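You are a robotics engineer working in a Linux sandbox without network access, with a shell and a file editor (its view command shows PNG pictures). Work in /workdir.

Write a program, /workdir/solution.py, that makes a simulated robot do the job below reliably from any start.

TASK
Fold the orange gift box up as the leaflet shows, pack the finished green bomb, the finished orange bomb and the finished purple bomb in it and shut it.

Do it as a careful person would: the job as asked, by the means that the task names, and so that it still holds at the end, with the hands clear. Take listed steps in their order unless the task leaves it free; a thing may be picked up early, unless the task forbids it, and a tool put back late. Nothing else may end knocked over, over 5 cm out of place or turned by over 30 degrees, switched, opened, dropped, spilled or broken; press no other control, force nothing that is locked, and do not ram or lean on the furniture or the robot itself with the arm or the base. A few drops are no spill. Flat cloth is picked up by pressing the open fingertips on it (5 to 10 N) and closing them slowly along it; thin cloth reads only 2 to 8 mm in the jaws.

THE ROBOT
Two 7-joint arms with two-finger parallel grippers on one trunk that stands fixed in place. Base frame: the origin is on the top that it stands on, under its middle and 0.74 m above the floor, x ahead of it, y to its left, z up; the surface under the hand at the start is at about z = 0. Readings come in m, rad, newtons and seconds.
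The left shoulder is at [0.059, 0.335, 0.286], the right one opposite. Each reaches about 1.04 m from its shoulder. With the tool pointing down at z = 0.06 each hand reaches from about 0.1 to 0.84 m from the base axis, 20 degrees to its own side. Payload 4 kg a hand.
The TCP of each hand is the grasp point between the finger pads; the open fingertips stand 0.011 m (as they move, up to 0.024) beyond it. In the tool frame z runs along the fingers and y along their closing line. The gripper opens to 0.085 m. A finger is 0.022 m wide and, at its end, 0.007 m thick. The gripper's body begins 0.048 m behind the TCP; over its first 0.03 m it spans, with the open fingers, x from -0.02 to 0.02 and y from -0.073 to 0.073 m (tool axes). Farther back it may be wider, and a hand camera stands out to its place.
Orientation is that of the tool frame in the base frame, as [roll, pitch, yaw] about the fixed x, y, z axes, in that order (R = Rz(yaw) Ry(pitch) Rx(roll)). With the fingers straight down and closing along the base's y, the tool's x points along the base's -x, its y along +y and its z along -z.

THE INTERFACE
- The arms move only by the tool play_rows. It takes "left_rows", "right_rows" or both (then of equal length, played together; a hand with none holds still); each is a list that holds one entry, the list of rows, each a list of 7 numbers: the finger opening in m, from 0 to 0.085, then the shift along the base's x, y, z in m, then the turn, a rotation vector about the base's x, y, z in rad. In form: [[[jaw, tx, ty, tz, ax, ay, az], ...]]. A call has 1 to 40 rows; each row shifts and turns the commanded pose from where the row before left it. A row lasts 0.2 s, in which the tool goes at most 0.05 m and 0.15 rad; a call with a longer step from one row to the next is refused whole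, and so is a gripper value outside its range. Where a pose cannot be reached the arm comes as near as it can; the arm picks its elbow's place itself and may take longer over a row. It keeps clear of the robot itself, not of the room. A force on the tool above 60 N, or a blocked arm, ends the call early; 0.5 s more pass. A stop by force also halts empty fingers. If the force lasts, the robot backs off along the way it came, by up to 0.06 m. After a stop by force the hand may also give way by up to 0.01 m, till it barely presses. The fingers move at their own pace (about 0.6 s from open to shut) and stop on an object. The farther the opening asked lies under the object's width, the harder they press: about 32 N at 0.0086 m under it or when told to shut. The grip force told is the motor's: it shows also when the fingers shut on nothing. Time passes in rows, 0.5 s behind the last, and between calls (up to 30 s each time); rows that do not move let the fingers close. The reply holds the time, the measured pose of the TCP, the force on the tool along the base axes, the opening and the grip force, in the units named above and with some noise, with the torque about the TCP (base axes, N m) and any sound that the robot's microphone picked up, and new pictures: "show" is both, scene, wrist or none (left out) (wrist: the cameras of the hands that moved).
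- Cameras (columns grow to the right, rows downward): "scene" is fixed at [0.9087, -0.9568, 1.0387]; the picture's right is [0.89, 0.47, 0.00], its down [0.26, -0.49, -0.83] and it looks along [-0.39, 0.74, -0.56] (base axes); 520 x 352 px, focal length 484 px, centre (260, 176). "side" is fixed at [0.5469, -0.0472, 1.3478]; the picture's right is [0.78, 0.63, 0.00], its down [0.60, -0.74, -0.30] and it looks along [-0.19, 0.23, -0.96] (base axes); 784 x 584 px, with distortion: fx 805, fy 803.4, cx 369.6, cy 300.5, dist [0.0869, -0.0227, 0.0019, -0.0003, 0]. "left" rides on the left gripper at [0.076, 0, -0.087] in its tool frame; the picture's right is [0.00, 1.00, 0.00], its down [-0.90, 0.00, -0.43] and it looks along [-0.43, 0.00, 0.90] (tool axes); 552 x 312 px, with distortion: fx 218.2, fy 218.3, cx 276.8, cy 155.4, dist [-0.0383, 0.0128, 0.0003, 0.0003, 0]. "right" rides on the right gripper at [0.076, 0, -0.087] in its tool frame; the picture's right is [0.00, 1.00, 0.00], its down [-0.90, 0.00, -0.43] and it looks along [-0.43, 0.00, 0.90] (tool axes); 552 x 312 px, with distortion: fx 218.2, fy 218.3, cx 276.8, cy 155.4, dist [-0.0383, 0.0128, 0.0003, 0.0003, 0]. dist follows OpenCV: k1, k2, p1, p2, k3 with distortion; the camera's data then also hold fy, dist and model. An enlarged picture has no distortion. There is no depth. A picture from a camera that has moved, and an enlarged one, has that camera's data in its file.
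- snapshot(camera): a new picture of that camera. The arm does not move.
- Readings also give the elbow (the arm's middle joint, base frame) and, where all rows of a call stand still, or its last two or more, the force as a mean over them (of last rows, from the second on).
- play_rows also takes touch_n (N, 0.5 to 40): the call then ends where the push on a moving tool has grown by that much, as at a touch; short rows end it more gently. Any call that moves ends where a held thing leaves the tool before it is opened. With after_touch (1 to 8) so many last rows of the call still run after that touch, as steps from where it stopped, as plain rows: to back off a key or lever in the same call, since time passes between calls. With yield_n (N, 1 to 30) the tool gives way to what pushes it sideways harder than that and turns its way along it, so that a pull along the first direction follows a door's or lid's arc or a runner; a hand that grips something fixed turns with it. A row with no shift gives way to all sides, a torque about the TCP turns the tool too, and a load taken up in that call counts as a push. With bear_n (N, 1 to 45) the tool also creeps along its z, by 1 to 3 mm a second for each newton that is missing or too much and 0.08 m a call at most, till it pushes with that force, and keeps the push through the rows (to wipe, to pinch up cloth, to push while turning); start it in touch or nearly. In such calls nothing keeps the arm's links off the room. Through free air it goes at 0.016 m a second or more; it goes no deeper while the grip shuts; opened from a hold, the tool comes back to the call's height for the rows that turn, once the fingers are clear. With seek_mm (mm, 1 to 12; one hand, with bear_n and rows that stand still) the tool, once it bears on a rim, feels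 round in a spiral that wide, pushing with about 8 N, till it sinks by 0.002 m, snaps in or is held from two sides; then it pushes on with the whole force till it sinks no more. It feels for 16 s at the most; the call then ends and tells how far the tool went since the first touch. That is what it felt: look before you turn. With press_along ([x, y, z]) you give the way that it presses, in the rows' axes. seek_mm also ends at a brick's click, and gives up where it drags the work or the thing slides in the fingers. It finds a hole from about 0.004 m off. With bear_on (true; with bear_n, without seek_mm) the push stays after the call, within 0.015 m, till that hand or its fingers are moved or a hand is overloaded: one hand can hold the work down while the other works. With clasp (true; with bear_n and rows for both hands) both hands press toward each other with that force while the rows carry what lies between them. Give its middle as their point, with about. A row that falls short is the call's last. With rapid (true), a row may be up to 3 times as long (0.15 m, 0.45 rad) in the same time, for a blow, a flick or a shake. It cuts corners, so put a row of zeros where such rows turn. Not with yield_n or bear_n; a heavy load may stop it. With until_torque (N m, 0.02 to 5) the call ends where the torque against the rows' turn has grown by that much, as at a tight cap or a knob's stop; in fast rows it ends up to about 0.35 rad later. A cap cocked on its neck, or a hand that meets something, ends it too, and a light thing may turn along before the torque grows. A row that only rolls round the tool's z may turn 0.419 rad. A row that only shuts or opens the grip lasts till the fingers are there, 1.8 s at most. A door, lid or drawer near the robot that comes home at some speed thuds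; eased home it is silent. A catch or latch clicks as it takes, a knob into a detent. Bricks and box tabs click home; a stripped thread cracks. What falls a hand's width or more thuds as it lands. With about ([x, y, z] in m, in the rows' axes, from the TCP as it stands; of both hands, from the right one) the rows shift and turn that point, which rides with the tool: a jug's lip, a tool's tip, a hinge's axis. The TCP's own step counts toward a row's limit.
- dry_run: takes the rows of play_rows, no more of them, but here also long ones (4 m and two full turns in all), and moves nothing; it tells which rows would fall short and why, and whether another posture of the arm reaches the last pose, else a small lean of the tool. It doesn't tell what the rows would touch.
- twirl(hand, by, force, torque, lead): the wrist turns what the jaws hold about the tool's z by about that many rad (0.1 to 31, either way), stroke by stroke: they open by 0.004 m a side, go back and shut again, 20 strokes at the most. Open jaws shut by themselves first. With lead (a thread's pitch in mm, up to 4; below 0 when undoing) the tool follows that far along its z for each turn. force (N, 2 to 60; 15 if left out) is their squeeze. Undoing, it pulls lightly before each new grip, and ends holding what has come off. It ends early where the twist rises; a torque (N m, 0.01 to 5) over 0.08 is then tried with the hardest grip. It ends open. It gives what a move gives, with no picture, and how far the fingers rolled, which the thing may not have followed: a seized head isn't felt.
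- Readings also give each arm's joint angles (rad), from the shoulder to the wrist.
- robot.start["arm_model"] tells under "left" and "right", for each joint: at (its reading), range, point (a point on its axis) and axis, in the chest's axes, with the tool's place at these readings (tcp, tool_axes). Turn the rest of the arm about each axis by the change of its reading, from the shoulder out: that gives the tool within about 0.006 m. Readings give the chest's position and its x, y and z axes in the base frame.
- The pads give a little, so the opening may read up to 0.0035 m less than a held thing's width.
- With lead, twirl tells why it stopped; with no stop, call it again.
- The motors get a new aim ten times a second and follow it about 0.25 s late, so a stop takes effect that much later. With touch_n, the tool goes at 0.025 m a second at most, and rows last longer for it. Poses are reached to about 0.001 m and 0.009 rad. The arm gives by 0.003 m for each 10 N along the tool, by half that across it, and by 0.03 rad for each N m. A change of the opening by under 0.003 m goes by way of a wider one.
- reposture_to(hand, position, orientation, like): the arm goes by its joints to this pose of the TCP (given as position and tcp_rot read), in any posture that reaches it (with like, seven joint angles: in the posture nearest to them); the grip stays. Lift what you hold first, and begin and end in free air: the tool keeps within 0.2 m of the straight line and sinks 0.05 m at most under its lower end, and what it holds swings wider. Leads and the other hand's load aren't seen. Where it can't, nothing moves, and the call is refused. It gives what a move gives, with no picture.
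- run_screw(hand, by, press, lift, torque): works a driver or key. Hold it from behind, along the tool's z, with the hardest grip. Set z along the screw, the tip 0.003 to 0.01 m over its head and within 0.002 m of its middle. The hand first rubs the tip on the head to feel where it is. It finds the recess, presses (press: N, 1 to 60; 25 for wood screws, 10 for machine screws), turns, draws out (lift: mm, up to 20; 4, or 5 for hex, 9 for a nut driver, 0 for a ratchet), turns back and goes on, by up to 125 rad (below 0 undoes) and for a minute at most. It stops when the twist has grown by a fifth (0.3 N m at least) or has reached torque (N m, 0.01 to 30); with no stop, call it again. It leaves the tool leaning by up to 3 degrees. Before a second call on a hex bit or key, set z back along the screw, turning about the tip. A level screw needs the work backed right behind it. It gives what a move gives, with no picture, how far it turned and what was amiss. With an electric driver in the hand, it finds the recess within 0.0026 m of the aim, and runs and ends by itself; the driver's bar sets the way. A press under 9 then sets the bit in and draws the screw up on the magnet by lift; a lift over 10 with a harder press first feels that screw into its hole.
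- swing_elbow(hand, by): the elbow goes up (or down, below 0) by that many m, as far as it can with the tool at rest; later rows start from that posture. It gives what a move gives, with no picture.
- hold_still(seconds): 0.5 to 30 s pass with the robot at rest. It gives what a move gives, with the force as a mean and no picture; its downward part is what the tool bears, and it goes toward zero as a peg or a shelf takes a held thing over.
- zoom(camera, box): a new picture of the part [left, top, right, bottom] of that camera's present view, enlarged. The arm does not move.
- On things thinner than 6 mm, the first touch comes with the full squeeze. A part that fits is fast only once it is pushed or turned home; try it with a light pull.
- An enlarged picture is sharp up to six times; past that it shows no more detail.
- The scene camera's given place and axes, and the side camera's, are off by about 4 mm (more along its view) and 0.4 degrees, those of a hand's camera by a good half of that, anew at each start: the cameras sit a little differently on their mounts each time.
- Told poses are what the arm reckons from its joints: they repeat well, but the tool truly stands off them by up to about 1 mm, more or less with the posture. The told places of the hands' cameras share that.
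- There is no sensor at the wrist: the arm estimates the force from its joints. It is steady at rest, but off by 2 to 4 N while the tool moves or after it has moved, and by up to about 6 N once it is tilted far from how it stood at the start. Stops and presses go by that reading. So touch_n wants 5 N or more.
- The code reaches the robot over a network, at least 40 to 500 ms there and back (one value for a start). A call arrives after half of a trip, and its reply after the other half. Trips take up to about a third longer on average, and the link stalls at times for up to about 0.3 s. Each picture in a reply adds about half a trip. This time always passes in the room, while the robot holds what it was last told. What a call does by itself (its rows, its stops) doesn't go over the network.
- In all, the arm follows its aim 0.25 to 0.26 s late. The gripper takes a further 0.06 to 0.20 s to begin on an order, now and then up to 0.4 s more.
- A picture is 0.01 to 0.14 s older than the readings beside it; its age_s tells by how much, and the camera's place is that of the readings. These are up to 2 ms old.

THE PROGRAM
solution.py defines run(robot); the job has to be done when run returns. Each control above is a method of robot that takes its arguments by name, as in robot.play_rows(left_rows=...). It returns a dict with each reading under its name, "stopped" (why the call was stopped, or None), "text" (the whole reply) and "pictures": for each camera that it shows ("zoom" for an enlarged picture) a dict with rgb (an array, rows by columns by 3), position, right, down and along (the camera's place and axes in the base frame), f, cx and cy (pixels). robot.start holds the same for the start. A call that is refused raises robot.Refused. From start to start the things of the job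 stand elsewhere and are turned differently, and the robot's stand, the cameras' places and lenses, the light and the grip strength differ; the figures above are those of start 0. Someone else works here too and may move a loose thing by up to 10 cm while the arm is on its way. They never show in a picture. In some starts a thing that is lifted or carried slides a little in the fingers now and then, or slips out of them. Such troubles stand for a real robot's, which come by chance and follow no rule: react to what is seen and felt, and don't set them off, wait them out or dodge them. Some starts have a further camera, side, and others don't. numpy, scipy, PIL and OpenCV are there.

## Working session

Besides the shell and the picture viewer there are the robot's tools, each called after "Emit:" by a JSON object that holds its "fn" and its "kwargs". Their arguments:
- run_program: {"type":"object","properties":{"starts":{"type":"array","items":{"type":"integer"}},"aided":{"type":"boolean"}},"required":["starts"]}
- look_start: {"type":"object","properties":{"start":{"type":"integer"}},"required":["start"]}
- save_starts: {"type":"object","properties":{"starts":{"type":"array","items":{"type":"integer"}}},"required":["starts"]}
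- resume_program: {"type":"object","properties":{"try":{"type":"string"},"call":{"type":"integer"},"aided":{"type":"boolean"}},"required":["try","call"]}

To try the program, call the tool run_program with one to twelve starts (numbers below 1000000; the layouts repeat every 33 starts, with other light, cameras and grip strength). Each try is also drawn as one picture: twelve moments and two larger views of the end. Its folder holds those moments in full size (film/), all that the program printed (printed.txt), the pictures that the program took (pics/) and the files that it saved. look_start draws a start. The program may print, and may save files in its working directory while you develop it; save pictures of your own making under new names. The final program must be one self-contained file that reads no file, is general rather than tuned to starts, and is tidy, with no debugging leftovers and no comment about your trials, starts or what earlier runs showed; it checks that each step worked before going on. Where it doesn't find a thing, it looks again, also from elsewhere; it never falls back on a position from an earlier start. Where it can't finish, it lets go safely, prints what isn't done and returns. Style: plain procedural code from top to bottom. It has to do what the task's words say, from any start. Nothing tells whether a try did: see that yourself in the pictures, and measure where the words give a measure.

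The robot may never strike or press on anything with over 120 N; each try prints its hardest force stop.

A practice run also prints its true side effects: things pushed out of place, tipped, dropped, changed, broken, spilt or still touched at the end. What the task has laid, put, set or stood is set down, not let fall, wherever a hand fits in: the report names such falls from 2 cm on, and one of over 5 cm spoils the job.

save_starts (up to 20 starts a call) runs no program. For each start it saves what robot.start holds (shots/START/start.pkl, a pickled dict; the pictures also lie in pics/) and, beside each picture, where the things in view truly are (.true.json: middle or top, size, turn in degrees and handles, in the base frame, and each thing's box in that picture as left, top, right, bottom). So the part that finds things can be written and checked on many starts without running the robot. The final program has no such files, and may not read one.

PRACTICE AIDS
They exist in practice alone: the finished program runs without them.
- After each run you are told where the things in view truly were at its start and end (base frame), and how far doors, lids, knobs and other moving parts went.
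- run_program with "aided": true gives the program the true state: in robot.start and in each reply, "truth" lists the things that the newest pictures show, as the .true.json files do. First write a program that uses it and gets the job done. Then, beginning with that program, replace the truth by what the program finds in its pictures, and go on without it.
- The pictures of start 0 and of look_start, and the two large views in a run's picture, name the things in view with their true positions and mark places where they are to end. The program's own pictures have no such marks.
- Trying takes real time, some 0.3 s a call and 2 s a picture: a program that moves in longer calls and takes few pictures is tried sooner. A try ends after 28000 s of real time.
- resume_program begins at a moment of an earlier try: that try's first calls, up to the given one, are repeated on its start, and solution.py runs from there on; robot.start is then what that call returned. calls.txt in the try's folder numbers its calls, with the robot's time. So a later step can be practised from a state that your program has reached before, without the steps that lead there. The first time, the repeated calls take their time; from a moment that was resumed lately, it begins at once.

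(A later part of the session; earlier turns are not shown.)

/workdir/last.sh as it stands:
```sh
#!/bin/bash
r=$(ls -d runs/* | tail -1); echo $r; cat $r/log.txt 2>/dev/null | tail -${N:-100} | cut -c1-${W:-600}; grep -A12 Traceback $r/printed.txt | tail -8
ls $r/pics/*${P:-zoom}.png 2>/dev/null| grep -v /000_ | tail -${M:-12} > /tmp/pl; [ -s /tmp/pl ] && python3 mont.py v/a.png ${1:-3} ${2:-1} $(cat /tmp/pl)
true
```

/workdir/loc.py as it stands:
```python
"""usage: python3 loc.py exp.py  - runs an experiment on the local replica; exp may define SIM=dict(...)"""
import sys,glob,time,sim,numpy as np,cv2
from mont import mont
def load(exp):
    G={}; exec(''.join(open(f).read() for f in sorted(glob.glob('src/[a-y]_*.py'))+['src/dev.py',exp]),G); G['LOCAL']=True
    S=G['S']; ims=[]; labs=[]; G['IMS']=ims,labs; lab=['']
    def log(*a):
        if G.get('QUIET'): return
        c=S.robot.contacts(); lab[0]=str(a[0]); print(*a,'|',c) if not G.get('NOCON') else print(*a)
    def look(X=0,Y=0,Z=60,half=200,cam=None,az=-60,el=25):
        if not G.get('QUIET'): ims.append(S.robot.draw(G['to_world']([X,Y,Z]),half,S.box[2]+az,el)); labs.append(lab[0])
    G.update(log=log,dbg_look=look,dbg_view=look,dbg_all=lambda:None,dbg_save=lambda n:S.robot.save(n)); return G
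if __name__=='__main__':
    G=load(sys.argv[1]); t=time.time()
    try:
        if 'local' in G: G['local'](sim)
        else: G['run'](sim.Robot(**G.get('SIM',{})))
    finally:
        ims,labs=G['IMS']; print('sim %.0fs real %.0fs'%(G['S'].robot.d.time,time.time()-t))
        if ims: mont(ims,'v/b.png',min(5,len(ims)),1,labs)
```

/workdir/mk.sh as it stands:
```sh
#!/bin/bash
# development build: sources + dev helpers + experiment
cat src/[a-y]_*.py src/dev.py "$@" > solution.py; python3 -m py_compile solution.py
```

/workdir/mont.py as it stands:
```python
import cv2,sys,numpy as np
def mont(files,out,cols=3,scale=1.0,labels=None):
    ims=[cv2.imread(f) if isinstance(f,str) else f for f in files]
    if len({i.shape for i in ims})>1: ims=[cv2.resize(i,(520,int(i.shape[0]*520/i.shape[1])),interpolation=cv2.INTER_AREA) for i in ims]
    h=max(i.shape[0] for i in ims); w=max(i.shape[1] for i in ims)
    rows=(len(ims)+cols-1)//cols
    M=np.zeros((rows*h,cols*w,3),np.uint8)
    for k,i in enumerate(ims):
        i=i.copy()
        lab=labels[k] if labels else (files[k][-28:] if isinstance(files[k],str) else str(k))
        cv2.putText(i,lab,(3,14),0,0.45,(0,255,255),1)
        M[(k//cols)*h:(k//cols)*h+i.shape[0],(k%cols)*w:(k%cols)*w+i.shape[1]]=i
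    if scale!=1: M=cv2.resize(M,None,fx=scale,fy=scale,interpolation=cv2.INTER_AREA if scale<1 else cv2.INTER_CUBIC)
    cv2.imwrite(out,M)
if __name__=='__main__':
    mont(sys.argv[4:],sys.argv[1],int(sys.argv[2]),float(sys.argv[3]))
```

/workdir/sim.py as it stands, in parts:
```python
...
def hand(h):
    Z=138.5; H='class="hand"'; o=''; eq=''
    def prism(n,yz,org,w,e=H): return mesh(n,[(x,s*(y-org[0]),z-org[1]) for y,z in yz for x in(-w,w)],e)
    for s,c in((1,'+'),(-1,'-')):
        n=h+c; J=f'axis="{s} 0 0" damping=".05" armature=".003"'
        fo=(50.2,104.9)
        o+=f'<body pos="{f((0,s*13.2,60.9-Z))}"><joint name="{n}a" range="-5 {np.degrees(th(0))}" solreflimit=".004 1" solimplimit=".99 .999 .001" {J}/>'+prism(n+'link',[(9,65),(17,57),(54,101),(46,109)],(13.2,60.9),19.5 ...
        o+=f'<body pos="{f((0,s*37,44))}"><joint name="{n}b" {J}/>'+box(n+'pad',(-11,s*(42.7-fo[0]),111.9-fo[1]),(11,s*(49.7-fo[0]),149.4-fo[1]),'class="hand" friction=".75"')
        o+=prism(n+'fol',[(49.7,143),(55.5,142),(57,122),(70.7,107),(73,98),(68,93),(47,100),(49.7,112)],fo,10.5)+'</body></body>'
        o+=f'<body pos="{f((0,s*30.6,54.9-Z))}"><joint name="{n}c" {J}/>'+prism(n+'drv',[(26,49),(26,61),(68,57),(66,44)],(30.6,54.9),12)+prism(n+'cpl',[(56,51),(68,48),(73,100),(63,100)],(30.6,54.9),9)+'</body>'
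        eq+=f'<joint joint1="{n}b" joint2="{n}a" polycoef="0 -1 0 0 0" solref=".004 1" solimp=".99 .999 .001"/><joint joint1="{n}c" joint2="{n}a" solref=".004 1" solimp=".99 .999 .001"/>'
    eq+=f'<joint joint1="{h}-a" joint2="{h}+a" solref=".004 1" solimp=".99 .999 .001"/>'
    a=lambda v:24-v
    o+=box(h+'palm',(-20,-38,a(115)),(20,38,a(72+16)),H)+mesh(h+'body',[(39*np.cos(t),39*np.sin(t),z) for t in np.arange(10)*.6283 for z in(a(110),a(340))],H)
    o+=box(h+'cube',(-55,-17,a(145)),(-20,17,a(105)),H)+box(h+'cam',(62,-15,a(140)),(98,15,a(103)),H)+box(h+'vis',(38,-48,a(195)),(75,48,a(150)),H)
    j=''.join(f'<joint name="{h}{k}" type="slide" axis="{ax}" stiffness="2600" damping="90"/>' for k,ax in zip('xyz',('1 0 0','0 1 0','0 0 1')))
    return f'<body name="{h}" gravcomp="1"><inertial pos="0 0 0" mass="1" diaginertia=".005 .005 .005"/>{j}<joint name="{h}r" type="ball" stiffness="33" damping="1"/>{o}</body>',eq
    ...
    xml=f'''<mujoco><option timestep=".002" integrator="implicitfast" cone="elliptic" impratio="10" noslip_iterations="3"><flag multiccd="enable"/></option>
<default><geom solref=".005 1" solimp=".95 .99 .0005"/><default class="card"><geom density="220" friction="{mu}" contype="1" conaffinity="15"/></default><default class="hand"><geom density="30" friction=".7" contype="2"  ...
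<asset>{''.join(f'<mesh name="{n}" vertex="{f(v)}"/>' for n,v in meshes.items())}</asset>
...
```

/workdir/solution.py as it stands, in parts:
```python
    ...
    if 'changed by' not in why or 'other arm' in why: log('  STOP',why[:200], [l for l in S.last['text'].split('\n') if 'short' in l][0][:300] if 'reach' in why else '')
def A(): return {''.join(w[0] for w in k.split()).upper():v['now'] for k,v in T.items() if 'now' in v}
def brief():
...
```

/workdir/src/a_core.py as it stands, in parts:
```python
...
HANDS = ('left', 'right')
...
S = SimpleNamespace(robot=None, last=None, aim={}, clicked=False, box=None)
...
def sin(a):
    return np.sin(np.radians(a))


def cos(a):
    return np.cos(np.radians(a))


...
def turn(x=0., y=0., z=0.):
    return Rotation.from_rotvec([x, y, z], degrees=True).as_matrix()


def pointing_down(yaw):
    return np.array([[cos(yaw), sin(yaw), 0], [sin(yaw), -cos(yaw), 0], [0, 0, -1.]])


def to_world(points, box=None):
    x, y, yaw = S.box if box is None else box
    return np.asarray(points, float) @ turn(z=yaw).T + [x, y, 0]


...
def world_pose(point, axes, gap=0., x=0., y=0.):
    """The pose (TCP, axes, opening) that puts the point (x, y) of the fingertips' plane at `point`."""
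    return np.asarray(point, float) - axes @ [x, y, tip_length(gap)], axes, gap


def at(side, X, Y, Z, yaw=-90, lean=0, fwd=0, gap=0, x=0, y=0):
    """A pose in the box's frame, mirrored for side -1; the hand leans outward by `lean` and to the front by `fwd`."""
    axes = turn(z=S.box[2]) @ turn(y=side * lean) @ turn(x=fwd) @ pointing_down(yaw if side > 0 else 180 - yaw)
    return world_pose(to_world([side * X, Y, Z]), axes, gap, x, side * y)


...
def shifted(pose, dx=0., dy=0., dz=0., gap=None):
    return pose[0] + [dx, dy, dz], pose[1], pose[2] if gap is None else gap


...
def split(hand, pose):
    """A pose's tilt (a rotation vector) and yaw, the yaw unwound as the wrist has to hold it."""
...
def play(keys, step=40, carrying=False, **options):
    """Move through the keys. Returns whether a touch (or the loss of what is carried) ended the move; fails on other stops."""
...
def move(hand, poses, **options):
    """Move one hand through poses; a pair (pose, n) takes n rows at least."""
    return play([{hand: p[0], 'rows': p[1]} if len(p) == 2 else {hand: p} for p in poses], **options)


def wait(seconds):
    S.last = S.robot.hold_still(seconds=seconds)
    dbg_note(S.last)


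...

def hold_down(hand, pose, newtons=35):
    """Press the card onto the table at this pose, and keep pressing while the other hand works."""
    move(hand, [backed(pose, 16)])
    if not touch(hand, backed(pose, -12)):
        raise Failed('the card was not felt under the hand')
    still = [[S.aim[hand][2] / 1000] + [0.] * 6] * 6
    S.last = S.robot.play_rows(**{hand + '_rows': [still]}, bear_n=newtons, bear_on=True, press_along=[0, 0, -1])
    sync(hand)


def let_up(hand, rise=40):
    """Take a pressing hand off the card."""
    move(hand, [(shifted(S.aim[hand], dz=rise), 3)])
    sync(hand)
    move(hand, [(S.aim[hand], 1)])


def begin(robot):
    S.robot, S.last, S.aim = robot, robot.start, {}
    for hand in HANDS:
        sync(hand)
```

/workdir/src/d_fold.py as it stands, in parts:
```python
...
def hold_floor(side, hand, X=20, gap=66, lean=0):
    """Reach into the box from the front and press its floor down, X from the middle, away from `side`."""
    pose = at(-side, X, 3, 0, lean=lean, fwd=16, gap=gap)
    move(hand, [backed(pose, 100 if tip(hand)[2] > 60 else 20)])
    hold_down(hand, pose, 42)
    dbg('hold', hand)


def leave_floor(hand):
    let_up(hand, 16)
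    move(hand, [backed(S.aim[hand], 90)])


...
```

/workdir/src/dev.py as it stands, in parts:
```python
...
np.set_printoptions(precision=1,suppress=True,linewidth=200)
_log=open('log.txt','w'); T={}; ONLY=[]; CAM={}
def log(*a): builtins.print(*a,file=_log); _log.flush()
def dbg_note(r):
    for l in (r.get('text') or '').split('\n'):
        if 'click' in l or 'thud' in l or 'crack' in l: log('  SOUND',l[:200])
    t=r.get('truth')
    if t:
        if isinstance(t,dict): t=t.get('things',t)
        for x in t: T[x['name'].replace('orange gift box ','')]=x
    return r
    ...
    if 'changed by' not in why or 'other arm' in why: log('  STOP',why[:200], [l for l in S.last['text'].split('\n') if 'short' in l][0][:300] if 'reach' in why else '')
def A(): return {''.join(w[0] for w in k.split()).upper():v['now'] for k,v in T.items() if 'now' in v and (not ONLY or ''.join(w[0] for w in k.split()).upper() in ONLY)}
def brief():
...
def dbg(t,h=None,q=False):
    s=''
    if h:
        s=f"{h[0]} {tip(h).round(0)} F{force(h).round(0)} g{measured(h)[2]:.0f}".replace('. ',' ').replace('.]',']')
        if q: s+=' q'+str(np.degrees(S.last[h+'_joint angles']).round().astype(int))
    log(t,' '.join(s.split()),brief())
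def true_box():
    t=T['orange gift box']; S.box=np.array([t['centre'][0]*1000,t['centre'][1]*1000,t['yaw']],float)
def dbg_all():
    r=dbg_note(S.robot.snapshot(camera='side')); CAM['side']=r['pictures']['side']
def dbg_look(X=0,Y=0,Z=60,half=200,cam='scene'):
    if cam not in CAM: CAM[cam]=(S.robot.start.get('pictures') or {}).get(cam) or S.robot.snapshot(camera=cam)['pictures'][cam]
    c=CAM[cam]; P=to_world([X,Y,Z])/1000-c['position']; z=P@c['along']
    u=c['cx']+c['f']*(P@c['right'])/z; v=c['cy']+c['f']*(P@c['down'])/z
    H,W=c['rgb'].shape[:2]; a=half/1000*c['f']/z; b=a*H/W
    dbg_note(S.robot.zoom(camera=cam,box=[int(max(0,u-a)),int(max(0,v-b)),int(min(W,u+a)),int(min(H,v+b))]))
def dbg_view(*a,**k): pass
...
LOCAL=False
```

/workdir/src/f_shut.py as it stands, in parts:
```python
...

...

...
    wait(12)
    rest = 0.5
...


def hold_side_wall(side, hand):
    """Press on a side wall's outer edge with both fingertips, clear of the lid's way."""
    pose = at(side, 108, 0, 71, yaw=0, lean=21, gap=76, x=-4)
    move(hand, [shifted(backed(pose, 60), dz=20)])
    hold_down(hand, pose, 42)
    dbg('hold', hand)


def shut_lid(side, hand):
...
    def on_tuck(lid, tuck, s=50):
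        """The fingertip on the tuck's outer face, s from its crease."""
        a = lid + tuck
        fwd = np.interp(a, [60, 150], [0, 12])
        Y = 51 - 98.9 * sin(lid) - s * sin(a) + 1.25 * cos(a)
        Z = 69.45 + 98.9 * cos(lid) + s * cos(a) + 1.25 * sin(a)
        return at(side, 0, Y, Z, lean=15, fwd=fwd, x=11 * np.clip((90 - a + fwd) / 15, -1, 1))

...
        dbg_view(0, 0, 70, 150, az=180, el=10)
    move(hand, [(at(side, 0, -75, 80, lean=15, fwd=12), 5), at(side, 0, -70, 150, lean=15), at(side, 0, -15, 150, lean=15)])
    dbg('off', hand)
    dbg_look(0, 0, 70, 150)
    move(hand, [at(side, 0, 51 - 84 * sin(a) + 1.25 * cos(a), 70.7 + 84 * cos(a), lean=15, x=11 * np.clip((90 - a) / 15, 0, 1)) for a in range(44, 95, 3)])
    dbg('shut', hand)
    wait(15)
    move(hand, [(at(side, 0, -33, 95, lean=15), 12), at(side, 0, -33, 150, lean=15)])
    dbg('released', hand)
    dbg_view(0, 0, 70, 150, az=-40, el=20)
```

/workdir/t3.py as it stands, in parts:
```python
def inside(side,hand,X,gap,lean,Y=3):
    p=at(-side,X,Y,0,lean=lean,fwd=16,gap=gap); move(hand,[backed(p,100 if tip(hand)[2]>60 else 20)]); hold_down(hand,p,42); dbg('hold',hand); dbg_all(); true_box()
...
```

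```bash
cd /workdir
python3 - <<'E'
s=open('src/f_shut.py').read()
i=s.index('def hold_side_wall'); j=s.index('def shut_lid')
new='''def crease_tuck(side, hand, back=55, forward=35):
    """Take the tuck loosely between the fingers and bend it forward while the lid goes back."""
    def grip(lid, a, gap=4., s=14):
        axes = turn(z=S.box[2]) @ turn(x=a) @ turn(y=side * 15) @ pointing_down(0 if side > 0 else 180)
        return world_pose(to_world([side * 42, 51 - 98.9 * sin(lid) - s * sin(a), 69.45 + 98.9 * cos(lid) + s * cos(a)]), axes, gap)

    move(hand, [at(side, 200, -10, 260, lean=15), grip(0, 0, 50, 85), grip(0, 0, 50), (grip(0, 0), 5)])
    move(hand, [grip(-back * t, forward * t) for t in np.linspace(0.05, 1, 20)])
    dbg('bent', hand, 1)
    dbg_view(0, 50, 100, 180, az=0, el=10)
    wait(12)
    rest = 0.5
    move(hand, [grip(-back * t, forward * t) for t in np.linspace(0.95, rest, 8)]
         + [(grip(-back * rest, forward * rest, 50), 4), grip(-back * rest, forward * rest, 50, 85), at(side, 200, -10, 260, lean=15)])
    dbg('tuck creased', hand)


'''
s=s[:i]+new+s[i:j]+'''def shut_lid(side, hand):
    """Lay the lid down by its tuck, bent in so far that it passes inside the front wall, then press the lid home."""
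    def on_tuck(lid, tuck, s=50):
        """The fingertip on the tuck's outer face, s from its crease."""
        a = lid + tuck
        fwd = np.interp(a, [60, 150], [0, 12])
        Y = 51 - 98.9 * sin(lid) - s * sin(a) + 1.25 * cos(a)
        Z = 69.45 + 98.9 * cos(lid) + s * cos(a) + 1.25 * sin(a)
        return at(side, 0, Y, Z, lean=15, fwd=fwd, x=11 * np.clip((90 - a + fwd) / 15, -1, 1))

    move(hand, [at(side, 200, -40, 260), at(side, 0, -20, 260, lean=15), at(side, 0, 110, 260, lean=15), on_tuck(-36, 45)])
    lids, tucks = [-36, -25, 10, 25, 38, 54], [45, 47, 66, 85, 119, 119]
    for first, last in ((-33, 10), (12, 25), (26, 32), (33, 39), (40, 47), (48, 55)):
        move(hand, [on_tuck(a, np.interp(a, lids, tucks)) for a in np.arange(first, last, 3 if last < 20 else 1)])
        dbg('lid %d' % last, hand)
        dbg_view(0, 0, 70, 150, az=180, el=10)
    move(hand, [(at(side, 0, -75, 80, lean=15, fwd=12), 5), at(side, 0, -70, 150, lean=15), at(side, 0, -15, 150, lean=15)])
    dbg('off', hand)
    dbg_look(0, 0, 70, 150)
    move(hand, [at(side, 0, 51 - 84 * sin(a) + 1.25 * cos(a), 70.7 + 84 * cos(a), lean=15, x=11 * np.clip((90 - a) / 15, 0, 1)) for a in range(44, 95, 3)])
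    dbg('shut', hand)
    wait(15)
    move(hand, [(at(side, 0, -33, 95, lean=15), 12), at(side, 0, -33, 150, lean=15)])
    dbg('released', hand)
    dbg_view(0, 0, 70, 150, az=-40, el=20)
'''
open('src/f_shut.py','w').write(s)
s=open('src/dev.py').read()
s=s.replace("if 'now' in v}","if 'now' in v and (not ONLY or ''.join(w[0] for w in k.split()).upper() in ONLY)}").replace("T={};","T={}; ONLY=[];")
open('src/dev.py','w').write(s)
E
cat > t5.py <<'E'
SIM=dict(box=(351,-193,91),rest={**{k:90 for k in 'FW BW RFE RBE LFE LBE ROW RWT RIW LOW LWT LIW'.split()},'RLW':98,'LLW':98})
def run(robot):
    begin(robot); dbg_note(robot.start); L,R=HANDS; S.box=np.array([351,-193,91.]); ONLY.extend('BW FW L TF RLW LLW'.split())
    if LOCAL: play([{L:at(1,220,-80,200),R:at(-1,220,-80,200)}]); hold_floor(-1,L,22,50)
    S.aim[R]=S.aim[R][:2]+(0,); S.aim[L]=S.aim[L][:2]+(50,)
    crease_tuck(-1,R); leave_floor(L); dbg_all(); true_box(); dbg('free'); dbg_look(0,0,80,170)
    move(L,[at(1,160,-90,130,lean=15,fwd=16),at(1,190,-20,130,yaw=0,lean=21,gap=76)]); hold_side_wall(1,L); dbg_all(); true_box()
    shut_lid(-1,R); let_up(L,30); wait(10); dbg_all(); dbg('end'); dbg_look(0,0,50,150)
E
python3 loc.py t5.py | sed -E 's/ [A-Z]+:[RL](WT|IW|OW)=[0-9]+//g' | cut -c1-250; grep -n "" runs/036_start7/calls.txt | sed -n 160,172p
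```

```text
hold l [22 1 5] F[-0 0 39] g51 [351 -193 91] BW=90 FW=90 LLW=98 RLW=98 | base:l+pad=20 base:l-pad=20
bent r [-42 125 141] F[0 3 9] g5 q[0 0 0 0 0 0 0] [351 -191 91] BW=87 FW=90 L=-43 LLW=98 RLW=98 TF=77 | base:l+pad=19 base:l-pad=20 TF:r-pad=7 TF:r+pad=6 TF:r+link=5 L:r-pad=7
tuck creased r [-200 -10 260] F[-0 -0 -0] g0 [352 -190 91] BW=87 FW=90 L=-22 LLW=98 RLW=98 TF=42 | base:l+pad=18 base:l-pad=19 L:r-pad=7 TF:r+pad=5 TF:r-pad=5 TF:r+link=1
free  [352 -190 91] BW=87 FW=90 L=-22 LLW=98 RLW=98 TF=42 | base:l+pad=17 base:l-pad=18
hold l [112 -1 69] F[ 0 -3 38] g80 [352 -190 91] BW=87 FW=90 L=-22 LLW=98 RLW=98 TF=42 | RWT:l+pad=18 RWT:l-pad=18
lid 10 r [ 0 -1 183] F[1 0 3] g0 [351 -190 92] BW=91 FW=90 L=11 LLW=98 RLW=98 TF=61 | RWT:l+pad=18 RWT:l-pad=17 TF:r+pad=2
lid 25 r [ 0 -45 146] F[0 0 3] g0 [351 -190 92] BW=91 FW=90 L=38 LLW=98 RLW=98 TF=57 | TF:r+pad=3 RWT:l+pad=16 RWT:l-pad=15
lid 32 r [ 0 -51 122] F[-1 -5 6] g0 [351 -190 92] BW=87 FW=90 L=53 LLW=98 RLW=98 TF=72 | TF:r+pad=8 RWT:l+pad=16 RWT:l-pad=15
lid 39 r [ -2 -45 102] F[-5 -9 6] g0 [348 -191 90] BW=86 FW=91 L=61 LLW=98 RLW=98 TF=98 | TF:r+pad=13 RWT:l+pad=16 RWT:l-pad=17 FW:TF=1
lid 47 r [ -3 -49 90] F[ -8 -10 6] g0 [346 -192 90] BW=86 FW=91 L=69 LLW=98 RLW=98 TF=91 | FW:TF=2 TF:r+pad=12 RWT:l+pad=13 RWT:l-pad=19
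lid 55 r [ -3 -51 78] F[-10 -11 7] g0 [344 -192 89] BW=86 FW=91 L=76 LLW=98 RLW=98 TF=83 | FW:TF=5 TF:r+pad=14 RWT:l+pad=11 RWT:l-pad=20
off r [ 1 -17 152] F[ 1 -5 5] g0 [344 -192 89] BW=86 FW=90 L=30 LLW=98 RLW=98 TF=82 | FW:TF=4 TF:r+pad=12 RWT:l+pad=10 RWT:l-pad=20
shut r [ 0 -33 68] F[-0 -0 -0] g0 [214 -174 24] BW=86 FW=90 L=34 LLW=98 RLW=98 TF=62 | TF:r+pad=26 RWT:l+pad=12 RWT:l-pad=28 RLW:TF=4 LLW:TF=4 ROW:l-pad=3 TF:r-pad=1
released r [ 0 -33 150] F[ 0 -0 -0] g0 [214 -174 24] BW=86 FW=90 L=34 LLW=98 RLW=98 TF=62 |
end  [214 -174 24] BW=86 FW=90 L=34 LLW=98 RLW=98 TF=62 |
sim 102s real 9s
160:160 405.1 s play_rows
161:161 406.4 s play_rows
162:162 408.5 s play_rows
163:163 410.2 s play_rows
164:164 410.3 s snapshot
165:165 415.9 s play_rows
166:166 421.5 s hold_still
167:167 424.4 s play_rows
168:168 425.5 s play_rows
169:169 426.3 s play_rows
170:170 427.3 s play_rows
171:171 428.4 s play_rows
172:172 428.5 s snapshot
```

```bash
cd /workdir; python3 - <<'E'
s=open('src/f_shut.py').read()
s=s.replace("def grip(lid, a, gap=4., s=14):","def grip(lid, a, gap=0., s=14):").replace("back=55, forward=35","back=58, forward=35")
j=s.index('def shut_lid'); k=s.index("    move(hand, [(at(side, 0, -75, 80")
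s=s[:j]+'''def shut_lid(side, hand, lid0, tuck0):
    """Lay the lid down by its tuck, bent in so far that it passes inside the front wall, then press the lid home."""
    def on_tuck(a):
        """The fingertip on the tuck's end and then on its outer face, while the tuck points a degrees from upright."""
        tuck = np.interp(a, [lid0 + tuck0, 90, 156], [tuck0, 86, 120])
        lid, fwd = a - tuck, np.interp(a, [100, 160], [0, 12])
        s, x = (63, 3) if a < 90 else (49, -11)
        Y = 51 - 98.9 * sin(lid) - s * sin(a) + 1.25 * cos(a)
        Z = 69.45 + 98.9 * cos(lid) + s * cos(a) + 1.25 * sin(a)
        return at(side, 0, Y, Z, lean=8, fwd=fwd, x=x)

    start = on_tuck(lid0 + tuck0)
    move(hand, [at(side, 200, -40, 260), at(side, 0, -20, 260, lean=8), shifted(start, dz=30), (start, 5)])
    for first, last in ((int(lid0 + tuck0) + 3, 60), (60, 90), (90, 120), (120, 140), (140, 157), (158, 167), (168, 176)):
        move(hand, [on_tuck(a) for a in np.arange(first, last, 3 if last < 150 else 2)])
        dbg('a %d' % last, hand)
        dbg_view(0, 0, 100, 150, az=180, el=10)
'''+s[k:]
open('src/f_shut.py','w').write(s)
E
sed -i "s/shut_lid(-1,R)/shut_lid(-1,R,A().get('L',0),A()['TF'])/" t5.py
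python3 loc.py t5.py | sed -E 's/ [A-Z]+:[RL](WT|IW|OW)=[0-9]+//g' | cut -c1-250
```

```text
hold l [22 1 5] F[-0 0 39] g51 [351 -193 91] BW=90 FW=90 LLW=98 RLW=98 | base:l+pad=20 base:l-pad=20
bent r [-41 128 137] F[2 3 9] g2 q[0 0 0 0 0 0 0] [350 -191 91] BW=88 FW=90 L=-47 LLW=98 RLW=98 TF=84 | base:l+pad=23 base:l-pad=22 TF:r-pad=177 TF:r+pad=177 L:r-pad=61
tuck creased r [-200 -10 260] F[-0 -0 -0] g0 [351 -190 91] BW=90 FW=90 L=-24 LLW=98 RLW=98 TF=47 | base:l+pad=25 base:l-pad=24 TF:r+pad=88 TF:r-pad=94 L:r-pad=22
free  [351 -190 91] BW=90 FW=90 L=-24 LLW=98 RLW=98 TF=47 | base:l+pad=17 base:l-pad=18
hold l [112 -1 69] F[ 0 -4 38] g79 [351 -190 91] BW=90 FW=90 L=-24 LLW=98 RLW=98 TF=47 | RWT:l+pad=18 RWT:l-pad=18
a 60 r [ 0 16 201] F[0 0 2] g0 [350 -190 91] BW=91 FW=90 L=-11 LLW=98 RLW=98 TF=70 | RWT:l+pad=18 RWT:l-pad=18 TF:r+pad=2
a 90 r [ 0 -14 174] F[ 1 -1 4] g0 [350 -190 91] BW=91 FW=90 LLW=98 RLW=98 TF=85 | TF:r+pad=4 RWT:l+pad=16 RWT:l-pad=15
a 120 r [ 0 -34 144] F[ 1 -2 5] g0 [350 -190 91] BW=91 FW=90 L=15 LLW=98 RLW=98 TF=99 | TF:r+pad=5 RWT:l+pad=16 RWT:l-pad=15
a 140 r [ 0 -40 122] F[ 0 -3 5] g0 [350 -190 91] BW=91 FW=90 L=25 LLW=98 RLW=98 TF=109 | TF:r+pad=6 RWT:l+pad=16 RWT:l-pad=15
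a 157 r [ -0 -41 105] F[-1 -5 5] g0 [349 -190 91] BW=87 FW=90 L=39 LLW=98 RLW=98 TF=112 | TF:r+pad=8 RWT:l+pad=16 RWT:l-pad=15 RLW:TF=1 LLW:TF=1
a 167 r [ -1 -46 90] F[-2 -4 4] g0 [349 -190 91] BW=87 FW=90 L=49 LLW=98 RLW=98 TF=112 | RLW:TF=1 LLW:TF=1 TF:r+pad=7 RWT:l+pad=15 RWT:l-pad=15
a 176 r [ -1 -48 78] F[-3 -5 3] g0 [348 -191 91] BW=87 FW=90 L=56 LLW=98 RLW=98 TF=111 | TF:r+pad=5 RWT:l+pad=16 RWT:l-pad=16
off r [ -0 -16 151] F[-0 -4 3] g0 [348 -191 91] BW=86 FW=87 L=6 LLW=98 RLW=98 TF=106 | TF:r+pad=5 RWT:l+pad=16 RWT:l-pad=16 FW:TF=2
shut r [ -1 -33 68] F[-1 -1 1] g0 [281 -202 57 t2] BW=91 FW=90 L=64 LLW=98 RLW=98 TF=84 | TF:r+pad=19 RWT:l+pad=15 RWT:l-pad=27 RLW:TF=8 LLW:TF=8 TF:r-pad=3
released r [ 0 -33 150] F[-0 -0 -0] g0 [301 -203 68 t2] BW=91 FW=89 L=42 LLW=98 RLW=98 TF=65 | TF:r-pad=2 RWT:l-pad=26 TF:r+pad=1
end  [301 -203 68] BW=91 FW=90 L=42 LLW=98 RLW=98 TF=65 | RWT:l-pad=24
sim 104s real 10s
```

```bash
cd /workdir; python3 - <<'E'
s=open('src/f_shut.py').read()
s=s.replace("""    move(hand, [(at(side, 0, -75, 80, lean=15, fwd=12), 5), at(side, 0, -70, 150, lean=15), at(side, 0, -15, 150, lean=15)])
""","""    wait(20)
    here = S.aim[hand]
    for d in (3, 6, 9, 12, 20):
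        move(hand, [(shifted(here, *(turn(z=S.box[2]) @ [0, -d, 0])), 3)])
        dbg('out %d' % d, hand)
    move(hand, [at(side, 0, -70, 150, lean=15), at(side, 0, -15, 150, lean=15)])
    if A().get('L', 0) < 45: return
""").replace("(168, 176)","(168, 178)")
open('src/f_shut.py','w').write(s)
E
./mk.sh t5.py
```

```text
(no output)
```

Emit:
{"fn": "resume_program", "kwargs": {"try": "036_start7", "call": 167, "aided": true}}

```text
start 7: the program ran to its end; ended at 532 s after 38 calls; force stops 0; side effects: none; picture: runs/038_start7/film.png
truly, at the start (base frame, m): orange gift box middle [0.344, -0.185, 0.001], turned 91.0 degrees; finished green bomb middle [0.198, 0.213, 0.038], turned -178.0 degrees; orange gift box inside top [0.34, -0.185, 0.003], turned 91.0 degrees; finished orange bomb middle [0.185, 0.124, 0.038], turned 160.0 degrees; finished purple bomb middle [0.173, 0.035, 0.038], turned 177.0 degrees; orange gift box front wall middle [0.429, -0.184, 0.001], turned to 0.0 degrees (shut 90.0, open 0.0); orange gift box left front ear middle [0.429, -0.311, 0.001], turned to -0.0 degrees (shut 90.0, open 0.0); orange gift box left outer wall middle [0.346, -0.327, 0.001], turned to -0.0 degrees (shut 90.0, open 0.0); orange gift box back wall middle [0.258, -0.187, 0.001], turned to -0.0 degrees (shut 90.0, open 0.0); orange gift box right front ear middle [0.426, -0.057, 0.001], turned to -0.0 degrees (shut 90.0, open 0.0); orange gift box left wall top middle [0.346, -0.364, 0.001], turned to -0.0 degrees (shut 90.0, open 0.0); orange gift box left back ear middle [0.262, -0.313, 0.001], turned to 0.0 degrees (shut 90.0, open 0.0); orange gift box right outer wall middle [0.342, -0.044, 0.001], turned to -0.0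 degrees (shut 90.0, open 0.0); orange gift box right inner wall middle [0.341, 0.029, 0.001], turned to -0.0 degrees (shut 90.0, open 0.0); orange gift box left inner wall middle [0.347, -0.4, 0.001], turned to -0.0 degrees (shut 90.0, open 0.0); orange gift box right wall top middle [0.341, -0.007, 0.001], turned to -0.0 degrees (shut 90.0, open 0.0)
truly, at the end (base frame, m): orange gift box middle [0.355, -0.198, 0.001], turned 91.0 degrees; finished green bomb middle [0.198, 0.213, 0.038], turned -178.0 degrees; orange gift box inside top [0.351, -0.198, 0.003], turned 91.0 degrees; finished orange bomb middle [0.185, 0.124, 0.038], turned 160.0 degrees; finished purple bomb middle [0.173, 0.035, 0.038], turned 177.0 degrees; orange gift box right wall top middle [0.353, -0.094, 0.07], turned to 85.7 degrees (shut 90.0, open 0.0); orange gift box right lid wing middle [0.298, -0.105, 0.125], turned to 97.8 degrees (shut 90.0, open 0.0); orange gift box right outer wall middle [0.353, -0.091, 0.036], turned to 89.6 degrees (shut 90.0, open 0.0); orange gift box right inner wall middle [0.353, -0.097, 0.037], turned to 93.6 degrees (shut 90.0, open 0.0); orange gift box right back ear middle [0.323, -0.094, 0.035], turned to 89.8 degrees (shut 90.0, open 0.0); orange gift box tuck flap middle [0.264, -0.2, 0.188], turned to 45.3 degrees (shut 90.0, open 0.0); orange gift box lid middle [0.278, -0.2, 0.114], turned to -25.0 degrees (shut 90.0, open 0.0); orange gift box left lid wing middle [0.302, -0.292, 0.125], turned to 99.1 degrees (shut 90.0, open 0.0); orange gift box front wall middle [0.406, -0.197, 0.035], turned to 90.8 degrees (shut 90.0, open 0.0); orange gift box left wall top middle [0.357, -0.302, 0.07], turned to 87.2 degrees (shut 90.0, open 0.0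); orange gift box back wall middle [0.302, -0.199, 0.036], turned to 87.4 degrees (shut 90.0, open 0.0)
truly, parts that move: orange gift box front wall turns from 90 (shut) to 0 (open) degrees: 0 at the start, 0 to 90.9 on the way, 90.8 at the end; orange gift box left front ear turns from 90 (shut) to 0 (open) degrees: -0 at the start, -0 to -0 on the way, -0 at the end; orange gift box left outer wall turns from 90 (shut) to 0 (open) degrees: -0 at the start, -0 to 89.6 on the way, 89.6 at the end; orange gift box back wall turns from 90 (shut) to 0 (open) degrees: -0 at the start, -0 to 90 on the way, 87.4 at the end; orange gift box right front ear turns from 90 (shut) to 0 (open) degrees: -0 at the start, -0 to -0 on the way, -0 at the end; orange gift box left wall top turns from 90 (shut) to 0 (open) degrees: -0 at the start, -0 to 87.2 on the way, 87.2 at the end; orange gift box left back ear turns from 90 (shut) to 0 (open) degrees: 0 at the start, 0 to 0 on the way, 0 at the end; orange gift box right outer wall turns from 90 (shut) to 0 (open) degrees: -0 at the start, -0 to 90.4 on the way, 89.6 at the end
```

```bash
cd /workdir; M=3 ./last.sh 3 1
```

```text
runs/038_start7
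bent r [-43 130 136] F[-0 3 9] g2 q[-17 28 -24 121 -8 66 -96] [352 -193 91] BW=86 FW=91 L=-51 LLW=99 RLW=98 TF=91
tuck creased r [-201 -10 260] F[2 0 0] g0 [353 -194 91] BW=87 FW=91 L=-25 LLW=99 RLW=98 TF=91
  STOP stopped in row 3 (left hand): the held thing left the tool; the commanded pose is now the measured one 
free  [352 -194 91] BW=87 FW=91 L=-25 LLW=99 RLW=98 TF=45
hold l [115 1 67] F[ 4 4 41] g87 [352 -194 91] BW=87 FW=91 L=-25 LLW=99 RLW=98 TF=45
a 60 r [ -0 16 201] F[ 1 1 -0] g0 [353 -195 91] BW=87 FW=91 L=-25 LLW=99 RLW=98 TF=45
a 90 r [ -0 -12 173] F[-1 -0 -0] g0 [353 -195 91] BW=87 FW=91 L=-25 LLW=99 RLW=98 TF=45
a 120 r [ -0 -33 143] F[-1 1 0] g0 [353 -195 91] BW=87 FW=91 L=-25 LLW=99 RLW=98 TF=45
a 140 r [ -1 -38 121] F[ 1 -0 2] g0 [353 -195 91] BW=87 FW=91 L=-25 LLW=99 RLW=98 TF=45
a 157 r [ -1 -39 104] F[0 0 0] g0 [353 -195 91] BW=87 FW=91 L=-25 LLW=99 RLW=98 TF=45
a 167 r [ -1 -43 89] F[2 2 1] g0 [353 -195 91] BW=87 FW=91 L=-25 LLW=99 RLW=98 TF=45
a 178 r [ -1 -46 74] F[-0 -1 1] g0 [353 -195 91] BW=87 FW=91 L=-25 LLW=99 RLW=98 TF=45
out 3 r [ -1 -49 75] F[ 1 1 -2] g0 [354 -196 91] BW=87 FW=91 L=-25 LLW=99 RLW=98 TF=45
out 6 r [ -1 -51 74] F[-1 1 -1] g0 [354 -196 91] BW=87 FW=91 L=-25 LLW=99 RLW=98 TF=45
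out 9 r [ -1 -55 75] F[ 0 1 -2] g0 [354 -196 91] BW=87 FW=91 L=-25 LLW=99 RLW=98 TF=45
out 12 r [ -1 -58 74] F[-0 1 -1] g0 [354 -196 91] BW=87 FW=91 L=-25 LLW=99 RLW=98 TF=45
out 20 r [ -2 -66 74] F[-1 3 -0] g0 [355 -196 91] BW=87 FW=91 L=-25 LLW=99 RLW=98 TF=45
  STOP stopped in row 3 (left hand): the held thing left the tool; the commanded pose is now the measured one 
end  [355 -198 91] BW=87 FW=91 L=-25 LLW=99 RLW=98 TF=45
```

```bash
cd /workdir; python3 - <<'E'
s=open('src/f_shut.py').read()
s=s.replace("    start = on_tuck(lid0 + tuck0)\n","    start = on_tuck(lid0 + tuck0)\n").replace("Y = 51 - 98.9 * sin(lid) - s * sin(a) + 1.25 * cos(a)","Y = 54 - 98.9 * sin(lid) - s * sin(a) + 1.25 * cos(a)")
s=s.replace("s, x = (63, 3) if a < 90 else (49, -11)","s, x = (63, 4) if a < 90 else (48, -11)")
s=s.replace("hold_down(hand, pose, 42)","hold_down(hand, pose, 45, to_world([-side * sin(9), 0, -cos(9)]) - to_world([0, 0, 0]))").replace("gap=76, x=-4","gap=76, x=-3")
s=s.replace("        dbg('a %d' % last, hand)\n","        dbg('a %d' % last, hand); dbg('   ', HANDS[hand == 'left'])\n")
open('src/f_shut.py','w').write(s)
s=open('src/a_core.py').read()
s=s.replace("def hold_down(hand, pose, newtons=35):","def hold_down(hand, pose, newtons=35, along=(0, 0, -1)):").replace("press_along=[0, 0, -1])","press_along=[float(v) for v in along])")
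open('src/a_core.py','w').write(s)
E
cat > t6.py <<'E'
def run(robot):
    begin(robot); dbg_note(robot.start); L,R=HANDS; S.box=np.array([352,-194,91.]); ONLY.extend('BW FW L TF'.split())
    S.aim[R]=S.aim[R][:2]+(0,); S.aim[L]=S.aim[L][:2]+(76,)
    hold_side_wall(1,L); dbg_all(); true_box()
    shut_lid(-1,R,-28,45); let_up(L,30); wait(10); dbg_all(); dbg('end'); dbg_look(0,0,50,150)
E
./mk.sh t6.py; sed -n 168,186p runs/038_start7/calls.txt | tr '\n' ';'
```

```text
168 431.5 s play_rows;169 436.1 s play_rows;170 448.6 s hold_still;171 455.2 s play_rows;172 456.4 s play_rows;173 457.1 s play_rows;174 458.1 s play_rows;175 459.2 s play_rows;176 459.2 s snapshot;177 459.4 s snapshot;178 459.5 s zoom;179 463.8 s play_rows;180 465.8 s play_rows;181 466.8 s play_rows;182 469.0 s play_rows;183 470.8 s play_rows;184 470.9 s snapshot;185 474.5 s play_rows;186 477.6 s play_rows;
```

Emit:
{"fn": "resume_program", "kwargs": {"try": "038_start7", "call": 179, "aided": true}}

```text
start 7: the program ran to its end; ended at 533 s after 27 calls; force stops 0; side effects: none; picture: runs/039_start7/film.png
truly, at the start (base frame, m): orange gift box middle [0.344, -0.185, 0.001], turned 91.0 degrees; finished green bomb middle [0.198, 0.213, 0.038], turned -178.0 degrees; orange gift box inside top [0.34, -0.185, 0.003], turned 91.0 degrees; finished orange bomb middle [0.185, 0.124, 0.038], turned 160.0 degrees; finished purple bomb middle [0.173, 0.035, 0.038], turned 177.0 degrees; orange gift box front wall middle [0.429, -0.184, 0.001], turned to 0.0 degrees (shut 90.0, open 0.0); orange gift box left front ear middle [0.429, -0.311, 0.001], turned to -0.0 degrees (shut 90.0, open 0.0); orange gift box left outer wall middle [0.346, -0.327, 0.001],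 turned to -0.0 degrees (shut 90.0, open 0.0); orange gift box back wall middle [0.258, -0.187, 0.001], turned to -0.0 degrees (shut 90.0, open 0.0); orange gift box right front ear middle [0.426, -0.057, 0.001], turned to -0.0 degrees (shut 90.0, open 0.0); orange gift box left wall top middle [0.346, -0.364, 0.001], turned to -0.0 degrees (shut 90.0, open 0.0); orange gift box left back ear middle [0.262, -0.313, 0.001], turned to 0.0 degrees (shut 90.0, open 0.0); orange gift box right outer wall middle [0.342, -0.044, 0.001], turned to -0.0 degrees (shut 90.0, open 0.0); orange gift box right inner wall middle [0.341, 0.029, 0.001], turned to -0.0 degrees (shut 90.0, open 0.0); orange gift box left inner wall middle [0.347, -0.4, 0.001], turned to -0.0 degrees (shut 90.0, open 0.0); orange gift box right wall top middle [0.341, -0.007, 0.001], turned to -0.0 degrees (shut 90.0, open 0.0)
truly, at the end (base frame, m): orange gift box middle [0.355, -0.199, 0.001], turned 91.0 degrees; finished green bomb middle [0.198, 0.213, 0.038], turned -178.0 degrees; orange gift box inside top [0.351, -0.199, 0.003], turned 91.0 degrees; finished orange bomb middle [0.185, 0.124, 0.038], turned 160.0 degrees; finished purple bomb middle [0.173, 0.035, 0.038], turned 177.0 degrees; orange gift box right wall top middle [0.353, -0.095, 0.07], turned to 90.4 degrees (shut 90.0, open 0.0); orange gift box right lid wing middle [0.298, -0.106, 0.125], turned to 97.8 degrees (shut 90.0, open 0.0); orange gift box right outer wall middle [0.353, -0.092, 0.036], turned to 89.6 degrees (shut 90.0, open 0.0); orange gift box right inner wall middle [0.353, -0.098, 0.036], turned to 89.0 degrees (shut 90.0, open 0.0); orange gift box right front ear middle [0.381, -0.094, 0.034], turned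 to 89.5 degrees (shut 90.0, open 0.0); orange gift box tuck flap middle [0.264, -0.2, 0.187], turned to 48.4 degrees (shut 90.0, open 0.0); orange gift box lid middle [0.277, -0.2, 0.114], turned to -25.4 degrees (shut 90.0, open 0.0); orange gift box left lid wing middle [0.3, -0.293, 0.125], turned to 99.1 degrees (shut 90.0, open 0.0); orange gift box front wall middle [0.405, -0.198, 0.035], turned to 90.8 degrees (shut 90.0, open 0.0); orange gift box back wall middle [0.302, -0.2, 0.036], turned to 87.4 degrees (shut 90.0, open 0.0); orange gift box left wall top middle [0.356, -0.304, 0.07], turned to 87.2 degrees (shut 90.0, open 0.0)
truly, parts that move: orange gift box front wall turns from 90 (shut) to 0 (open) degrees: 0 at the start, 0 to 90.9 on the way, 90.8 at the end; orange gift box left front ear turns from 90 (shut) to 0 (open) degrees: -0 at the start, -0 to 89.5 on the way, 89.5 at the end; orange gift box left outer wall turns from 90 (shut) to 0 (open) degrees: -0 at the start, -0 to 89.6 on the way, 89.6 at the end; orange gift box back wall turns from 90 (shut) to 0 (open) degrees: -0 at the start, -0 to 88.6 on the way, 87.4 at the end; orange gift box right front ear turns from 90 (shut) to 0 (open) degrees: -0 at the start, -0 to 91.2 on the way, 89.5 at the end; orange gift box left wall top turns from 90 (shut) to 0 (open) degrees: -0 at the start, -0 to 87.2 on the way, 87.2 at the end; orange gift box left back ear turns from 90 (shut) to 0 (open) degrees: 0 at the start, 0 to 0 on the way, 0 at the end; orange gift box right outer wall turns from 90 (shut) to 0 (open) degrees: -0 at the start, -0 to 90.4 on the way, 89.6 at the end
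```

```bash
cd /workdir; M=3 ./last.sh 3 1
```

```text
runs/039_start7
hold l [109 -2 69] F[12 7 44] g88 [352 -194 91] BW=87 FW=91 L=-25 TF=45
a 60 r [ 1 21 201] F[0 1 0] g0 [353 -195 91] BW=87 FW=91 L=-25 TF=48
    l [109 -1 69] F[12 8 44] g88 [353 -195 91] BW=87 FW=91 L=-25 TF=48
a 90 r [ 1 -9 173] F[-1 1 -0] g0 [353 -196 91] BW=87 FW=91 L=-25 TF=48
    l [108 -1 69] F[12 8 43] g88 [353 -196 91] BW=87 FW=91 L=-25 TF=48
a 120 r [ 1 -29 144] F[-1 1 0] g0 [353 -196 91] BW=87 FW=91 L=-25 TF=48
    l [108 -1 69] F[12 8 44] g88 [353 -196 91] BW=87 FW=91 L=-25 TF=48
a 140 r [ 1 -35 122] F[-0 -1 2] g0 [353 -196 91] BW=87 FW=91 L=-25 TF=48
    l [108 -1 69] F[10 8 43] g88 [353 -196 91] BW=87 FW=91 L=-25 TF=48
a 157 r [ 1 -35 104] F[0 0 1] g0 [353 -196 91] BW=87 FW=91 L=-25 TF=48
    l [108 -2 69] F[11 7 42] g88 [353 -196 91] BW=87 FW=91 L=-25 TF=48
a 167 r [ 0 -41 90] F[2 2 1] g0 [354 -197 91] BW=87 FW=91 L=-25 TF=48
    l [107 -2 69] F[10 7 42] g88 [354 -197 91] BW=87 FW=91 L=-25 TF=48
a 178 r [ 1 -43 75] F[1 0 1] g0 [354 -197 91] BW=87 FW=91 L=-25 TF=48
    l [107 -2 69] F[ 9 7 42] g88 [354 -197 91] BW=87 FW=91 L=-25 TF=48
out 3 r [ -0 -46 75] F[ 1 1 -1] g0 [355 -199 91] BW=87 FW=91 L=-25 TF=48
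out 6 r [ -0 -49 76] F[ 0 1 -1] g0 [355 -199 91] BW=87 FW=91 L=-25 TF=48
out 9 r [ -0 -52 75] F[-0 1 -2] g0 [355 -199 91] BW=87 FW=91 L=-25 TF=48
out 12 r [ -0 -55 76] F[-1 1 -1] g0 [355 -199 91] BW=87 FW=91 L=-25 TF=48
out 20 r [ 0 -63 76] F[ 0 2 -1] g0 [355 -199 91] BW=87 FW=91 L=-25 TF=48
  STOP stopped in row 3 (left hand): the held thing left the tool; the commanded pose is now the measured one 
end  [355 -199 91] BW=87 FW=91 L=-25 TF=48
```

```bash
cd /workdir; sed -i 's/friction=".75"/friction=".45"/; s/<geom density="30" friction=".7"/<geom priority="1" density="30" friction=".45"/' sim.py; python3 - <<'E'
s=open('src/f_shut.py').read()
j=s.index('def shut_lid'); k=s.index("    for first, last in ((int(lid0")
s=s[:j]+'''def shut_lid(side, hand, lid0, tuck0):
    """Lay the lid down by its tuck, bent in so far that it passes inside the front wall, then press the lid home."""
    def on_tuck(a):
        """The fingertip on the tuck's end and then on its outer face, while the tuck points a degrees from upright."""
        tuck = np.interp(a, [lid0 + tuck0, 60, 90, 156], [tuck0, tuck0 + 22, 88, 120])
        lid, fwd = a - tuck, np.interp(a, [60, 160], [-28, 12])
        s, x = (63.5, 6) if a - fwd < 90 else (46.5, -11)
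        Y = 53 - 98.9 * sin(lid) - s * sin(a) + 1.25 * cos(a)
        Z = 69.45 + 98.9 * cos(lid) + s * cos(a) + 1.25 * sin(a)
        return at(side, 0, Y, Z, lean=8, fwd=fwd, x=x)

    move(hand, [at(side, 200, -40, 260), at(side, 0, 0, 270, lean=8), shifted(on_tuck(lid0 + tuck0 - 12), dz=40)]
         + [(on_tuck(lid0 + tuck0 - a), 2) for a in (12, 8, 4, 0)])
'''+s[k:].replace("    wait(20)\n","    wait(8)\n").replace("; dbg('   ', HANDS[hand == 'left'])","")
s=s.replace("sin(9), 0, -cos(9)","sin(4), 0, -cos(4)")
open('src/f_shut.py','w').write(s)
E
cat > t6.py <<'E'
SIM=dict(box=(352,-194,91),mu=.6,rest={**{k:90 for k in 'FW BW RFE RBE LFE LBE ROW RWT RIW LOW LWT LIW'.split()},'RLW':98,'LLW':98,'L':-25,'TF':45,'BW':87})
def run(robot):
    begin(robot); dbg_note(robot.start); L,R=HANDS; S.box=np.array([352,-194,91.]); ONLY.extend('BW FW L TF'.split())
    play([{L:at(1,220,-60,200),R:at(-1,220,-60,200)},{R:at(-1,190,-20,130,yaw=0,lean=21,gap=76)}])
    hold_side_wall(-1,R); dbg_all(); true_box()
    shut_lid(1,L,-28,45); let_up(R,30); wait(10); dbg_all(); dbg('end'); dbg_look(0,0,50,150)
E
python3 loc.py t6.py | sed -E 's/ [A-Z]+:[RL](WT|IW|OW)=[0-9]+//g' | cut -c1-250; ./mk.sh t6.py
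```

```text
hold r [-112 0 69] F[-5 1 39] g82 [352 -194 91] BW=87 FW=90 L=-26 TF=45 | LWT:r+pad=20 LWT:r-pad=20
a 60 l [ -0 17 199] F[0 0 2] g0 [352 -194 91] BW=91 FW=90 L=-7 TF=64 | LWT:r+pad=19 LWT:r-pad=19 TF:l-pad=2
a 90 l [ 1 -6 177] F[ 0 -1 5] g0 [352 -194 91] BW=91 FW=90 L=5 TF=78 | TF:l-pad=5 LWT:r+pad=18 LWT:r-pad=17
a 120 l [ 0 -28 148] F[ 0 -4 7] g0 [352 -194 91] BW=90 FW=90 L=21 TF=96 | TF:l-pad=8 LWT:r+pad=18 LWT:r-pad=17
a 140 l [ 0 -36 126] F[ 1 -5 6] g0 [352 -194 91] BW=87 FW=90 L=36 TF=104 | TF:l-pad=8 LWT:r+pad=18 LWT:r-pad=16
a 157 l [ 0 -39 108] F[ 1 -8 7] g0 [352 -194 92] BW=86 FW=91 L=46 TF=112 | TF:l-pad=11 LWT:r+pad=19 LWT:r-pad=16 RLW:TF=1 LLW:TF=1
a 167 l [ 1 -44 93] F[ 2 -8 5] g0 [352 -194 92] BW=86 FW=91 L=56 TF=112 | RLW:TF=1 LLW:TF=1 TF:l-pad=11 LWT:r+pad=20 LWT:r-pad=16 TF:l+pad=2
a 178 l [ 1 -47 78] F[ 3 -8 4] g0 [351 -194 92] BW=86 FW=91 L=66 TF=111 | TF:l+pad=5 TF:l-pad=7 LWT:r+pad=20 LWT:r-pad=15
out 3 l [ 1 -50 77] F[ 3 -6 3] g0 [349 -193 94] BW=86 FW=91 L=65 TF=105 | TF:l+pad=6 TF:l-pad=2 LWT:r+pad=23 LWT:r-pad=11
out 6 l [ 0 -52 77] F[ 2 -4 2] g0 [349 -193 94] BW=86 FW=88 L=66 TF=102 | TF:l+pad=5 TF:l-pad=2 LWT:r+pad=23 LWT:r-pad=11 FW:TF=1
out 9 l [ -0 -54 77] F[ 0 -2 1] g0 [349 -193 94] BW=87 FW=87 L=63 TF=101 | FW:TF=3 TF:l+pad=3 TF:l-pad=4 LWT:r+pad=23 LWT:r-pad=11
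out 12 l [ -0 -56 76] F[ 0 -1 1] g0 [349 -193 94] BW=87 FW=87 L=59 TF=101 | FW:TF=3 TF:l+pad=2 TF:l-pad=3 LWT:r+pad=23 LWT:r-pad=11
out 20 l [ 0 -65 77] F[ 1 -2 2] g0 [349 -193 94] BW=87 FW=87 L=59 TF=92 | FW:TF=3 TF:l-pad=5 LWT:r+pad=23 LWT:r-pad=11 TF:l+pad=1
end  [346 -192 95 t3] BW=87 FW=90 L=36 TF=72 | TF:l-pad=6 LWT:r+pad=23 LWT:r-pad=11
sim 58s real 6s
```

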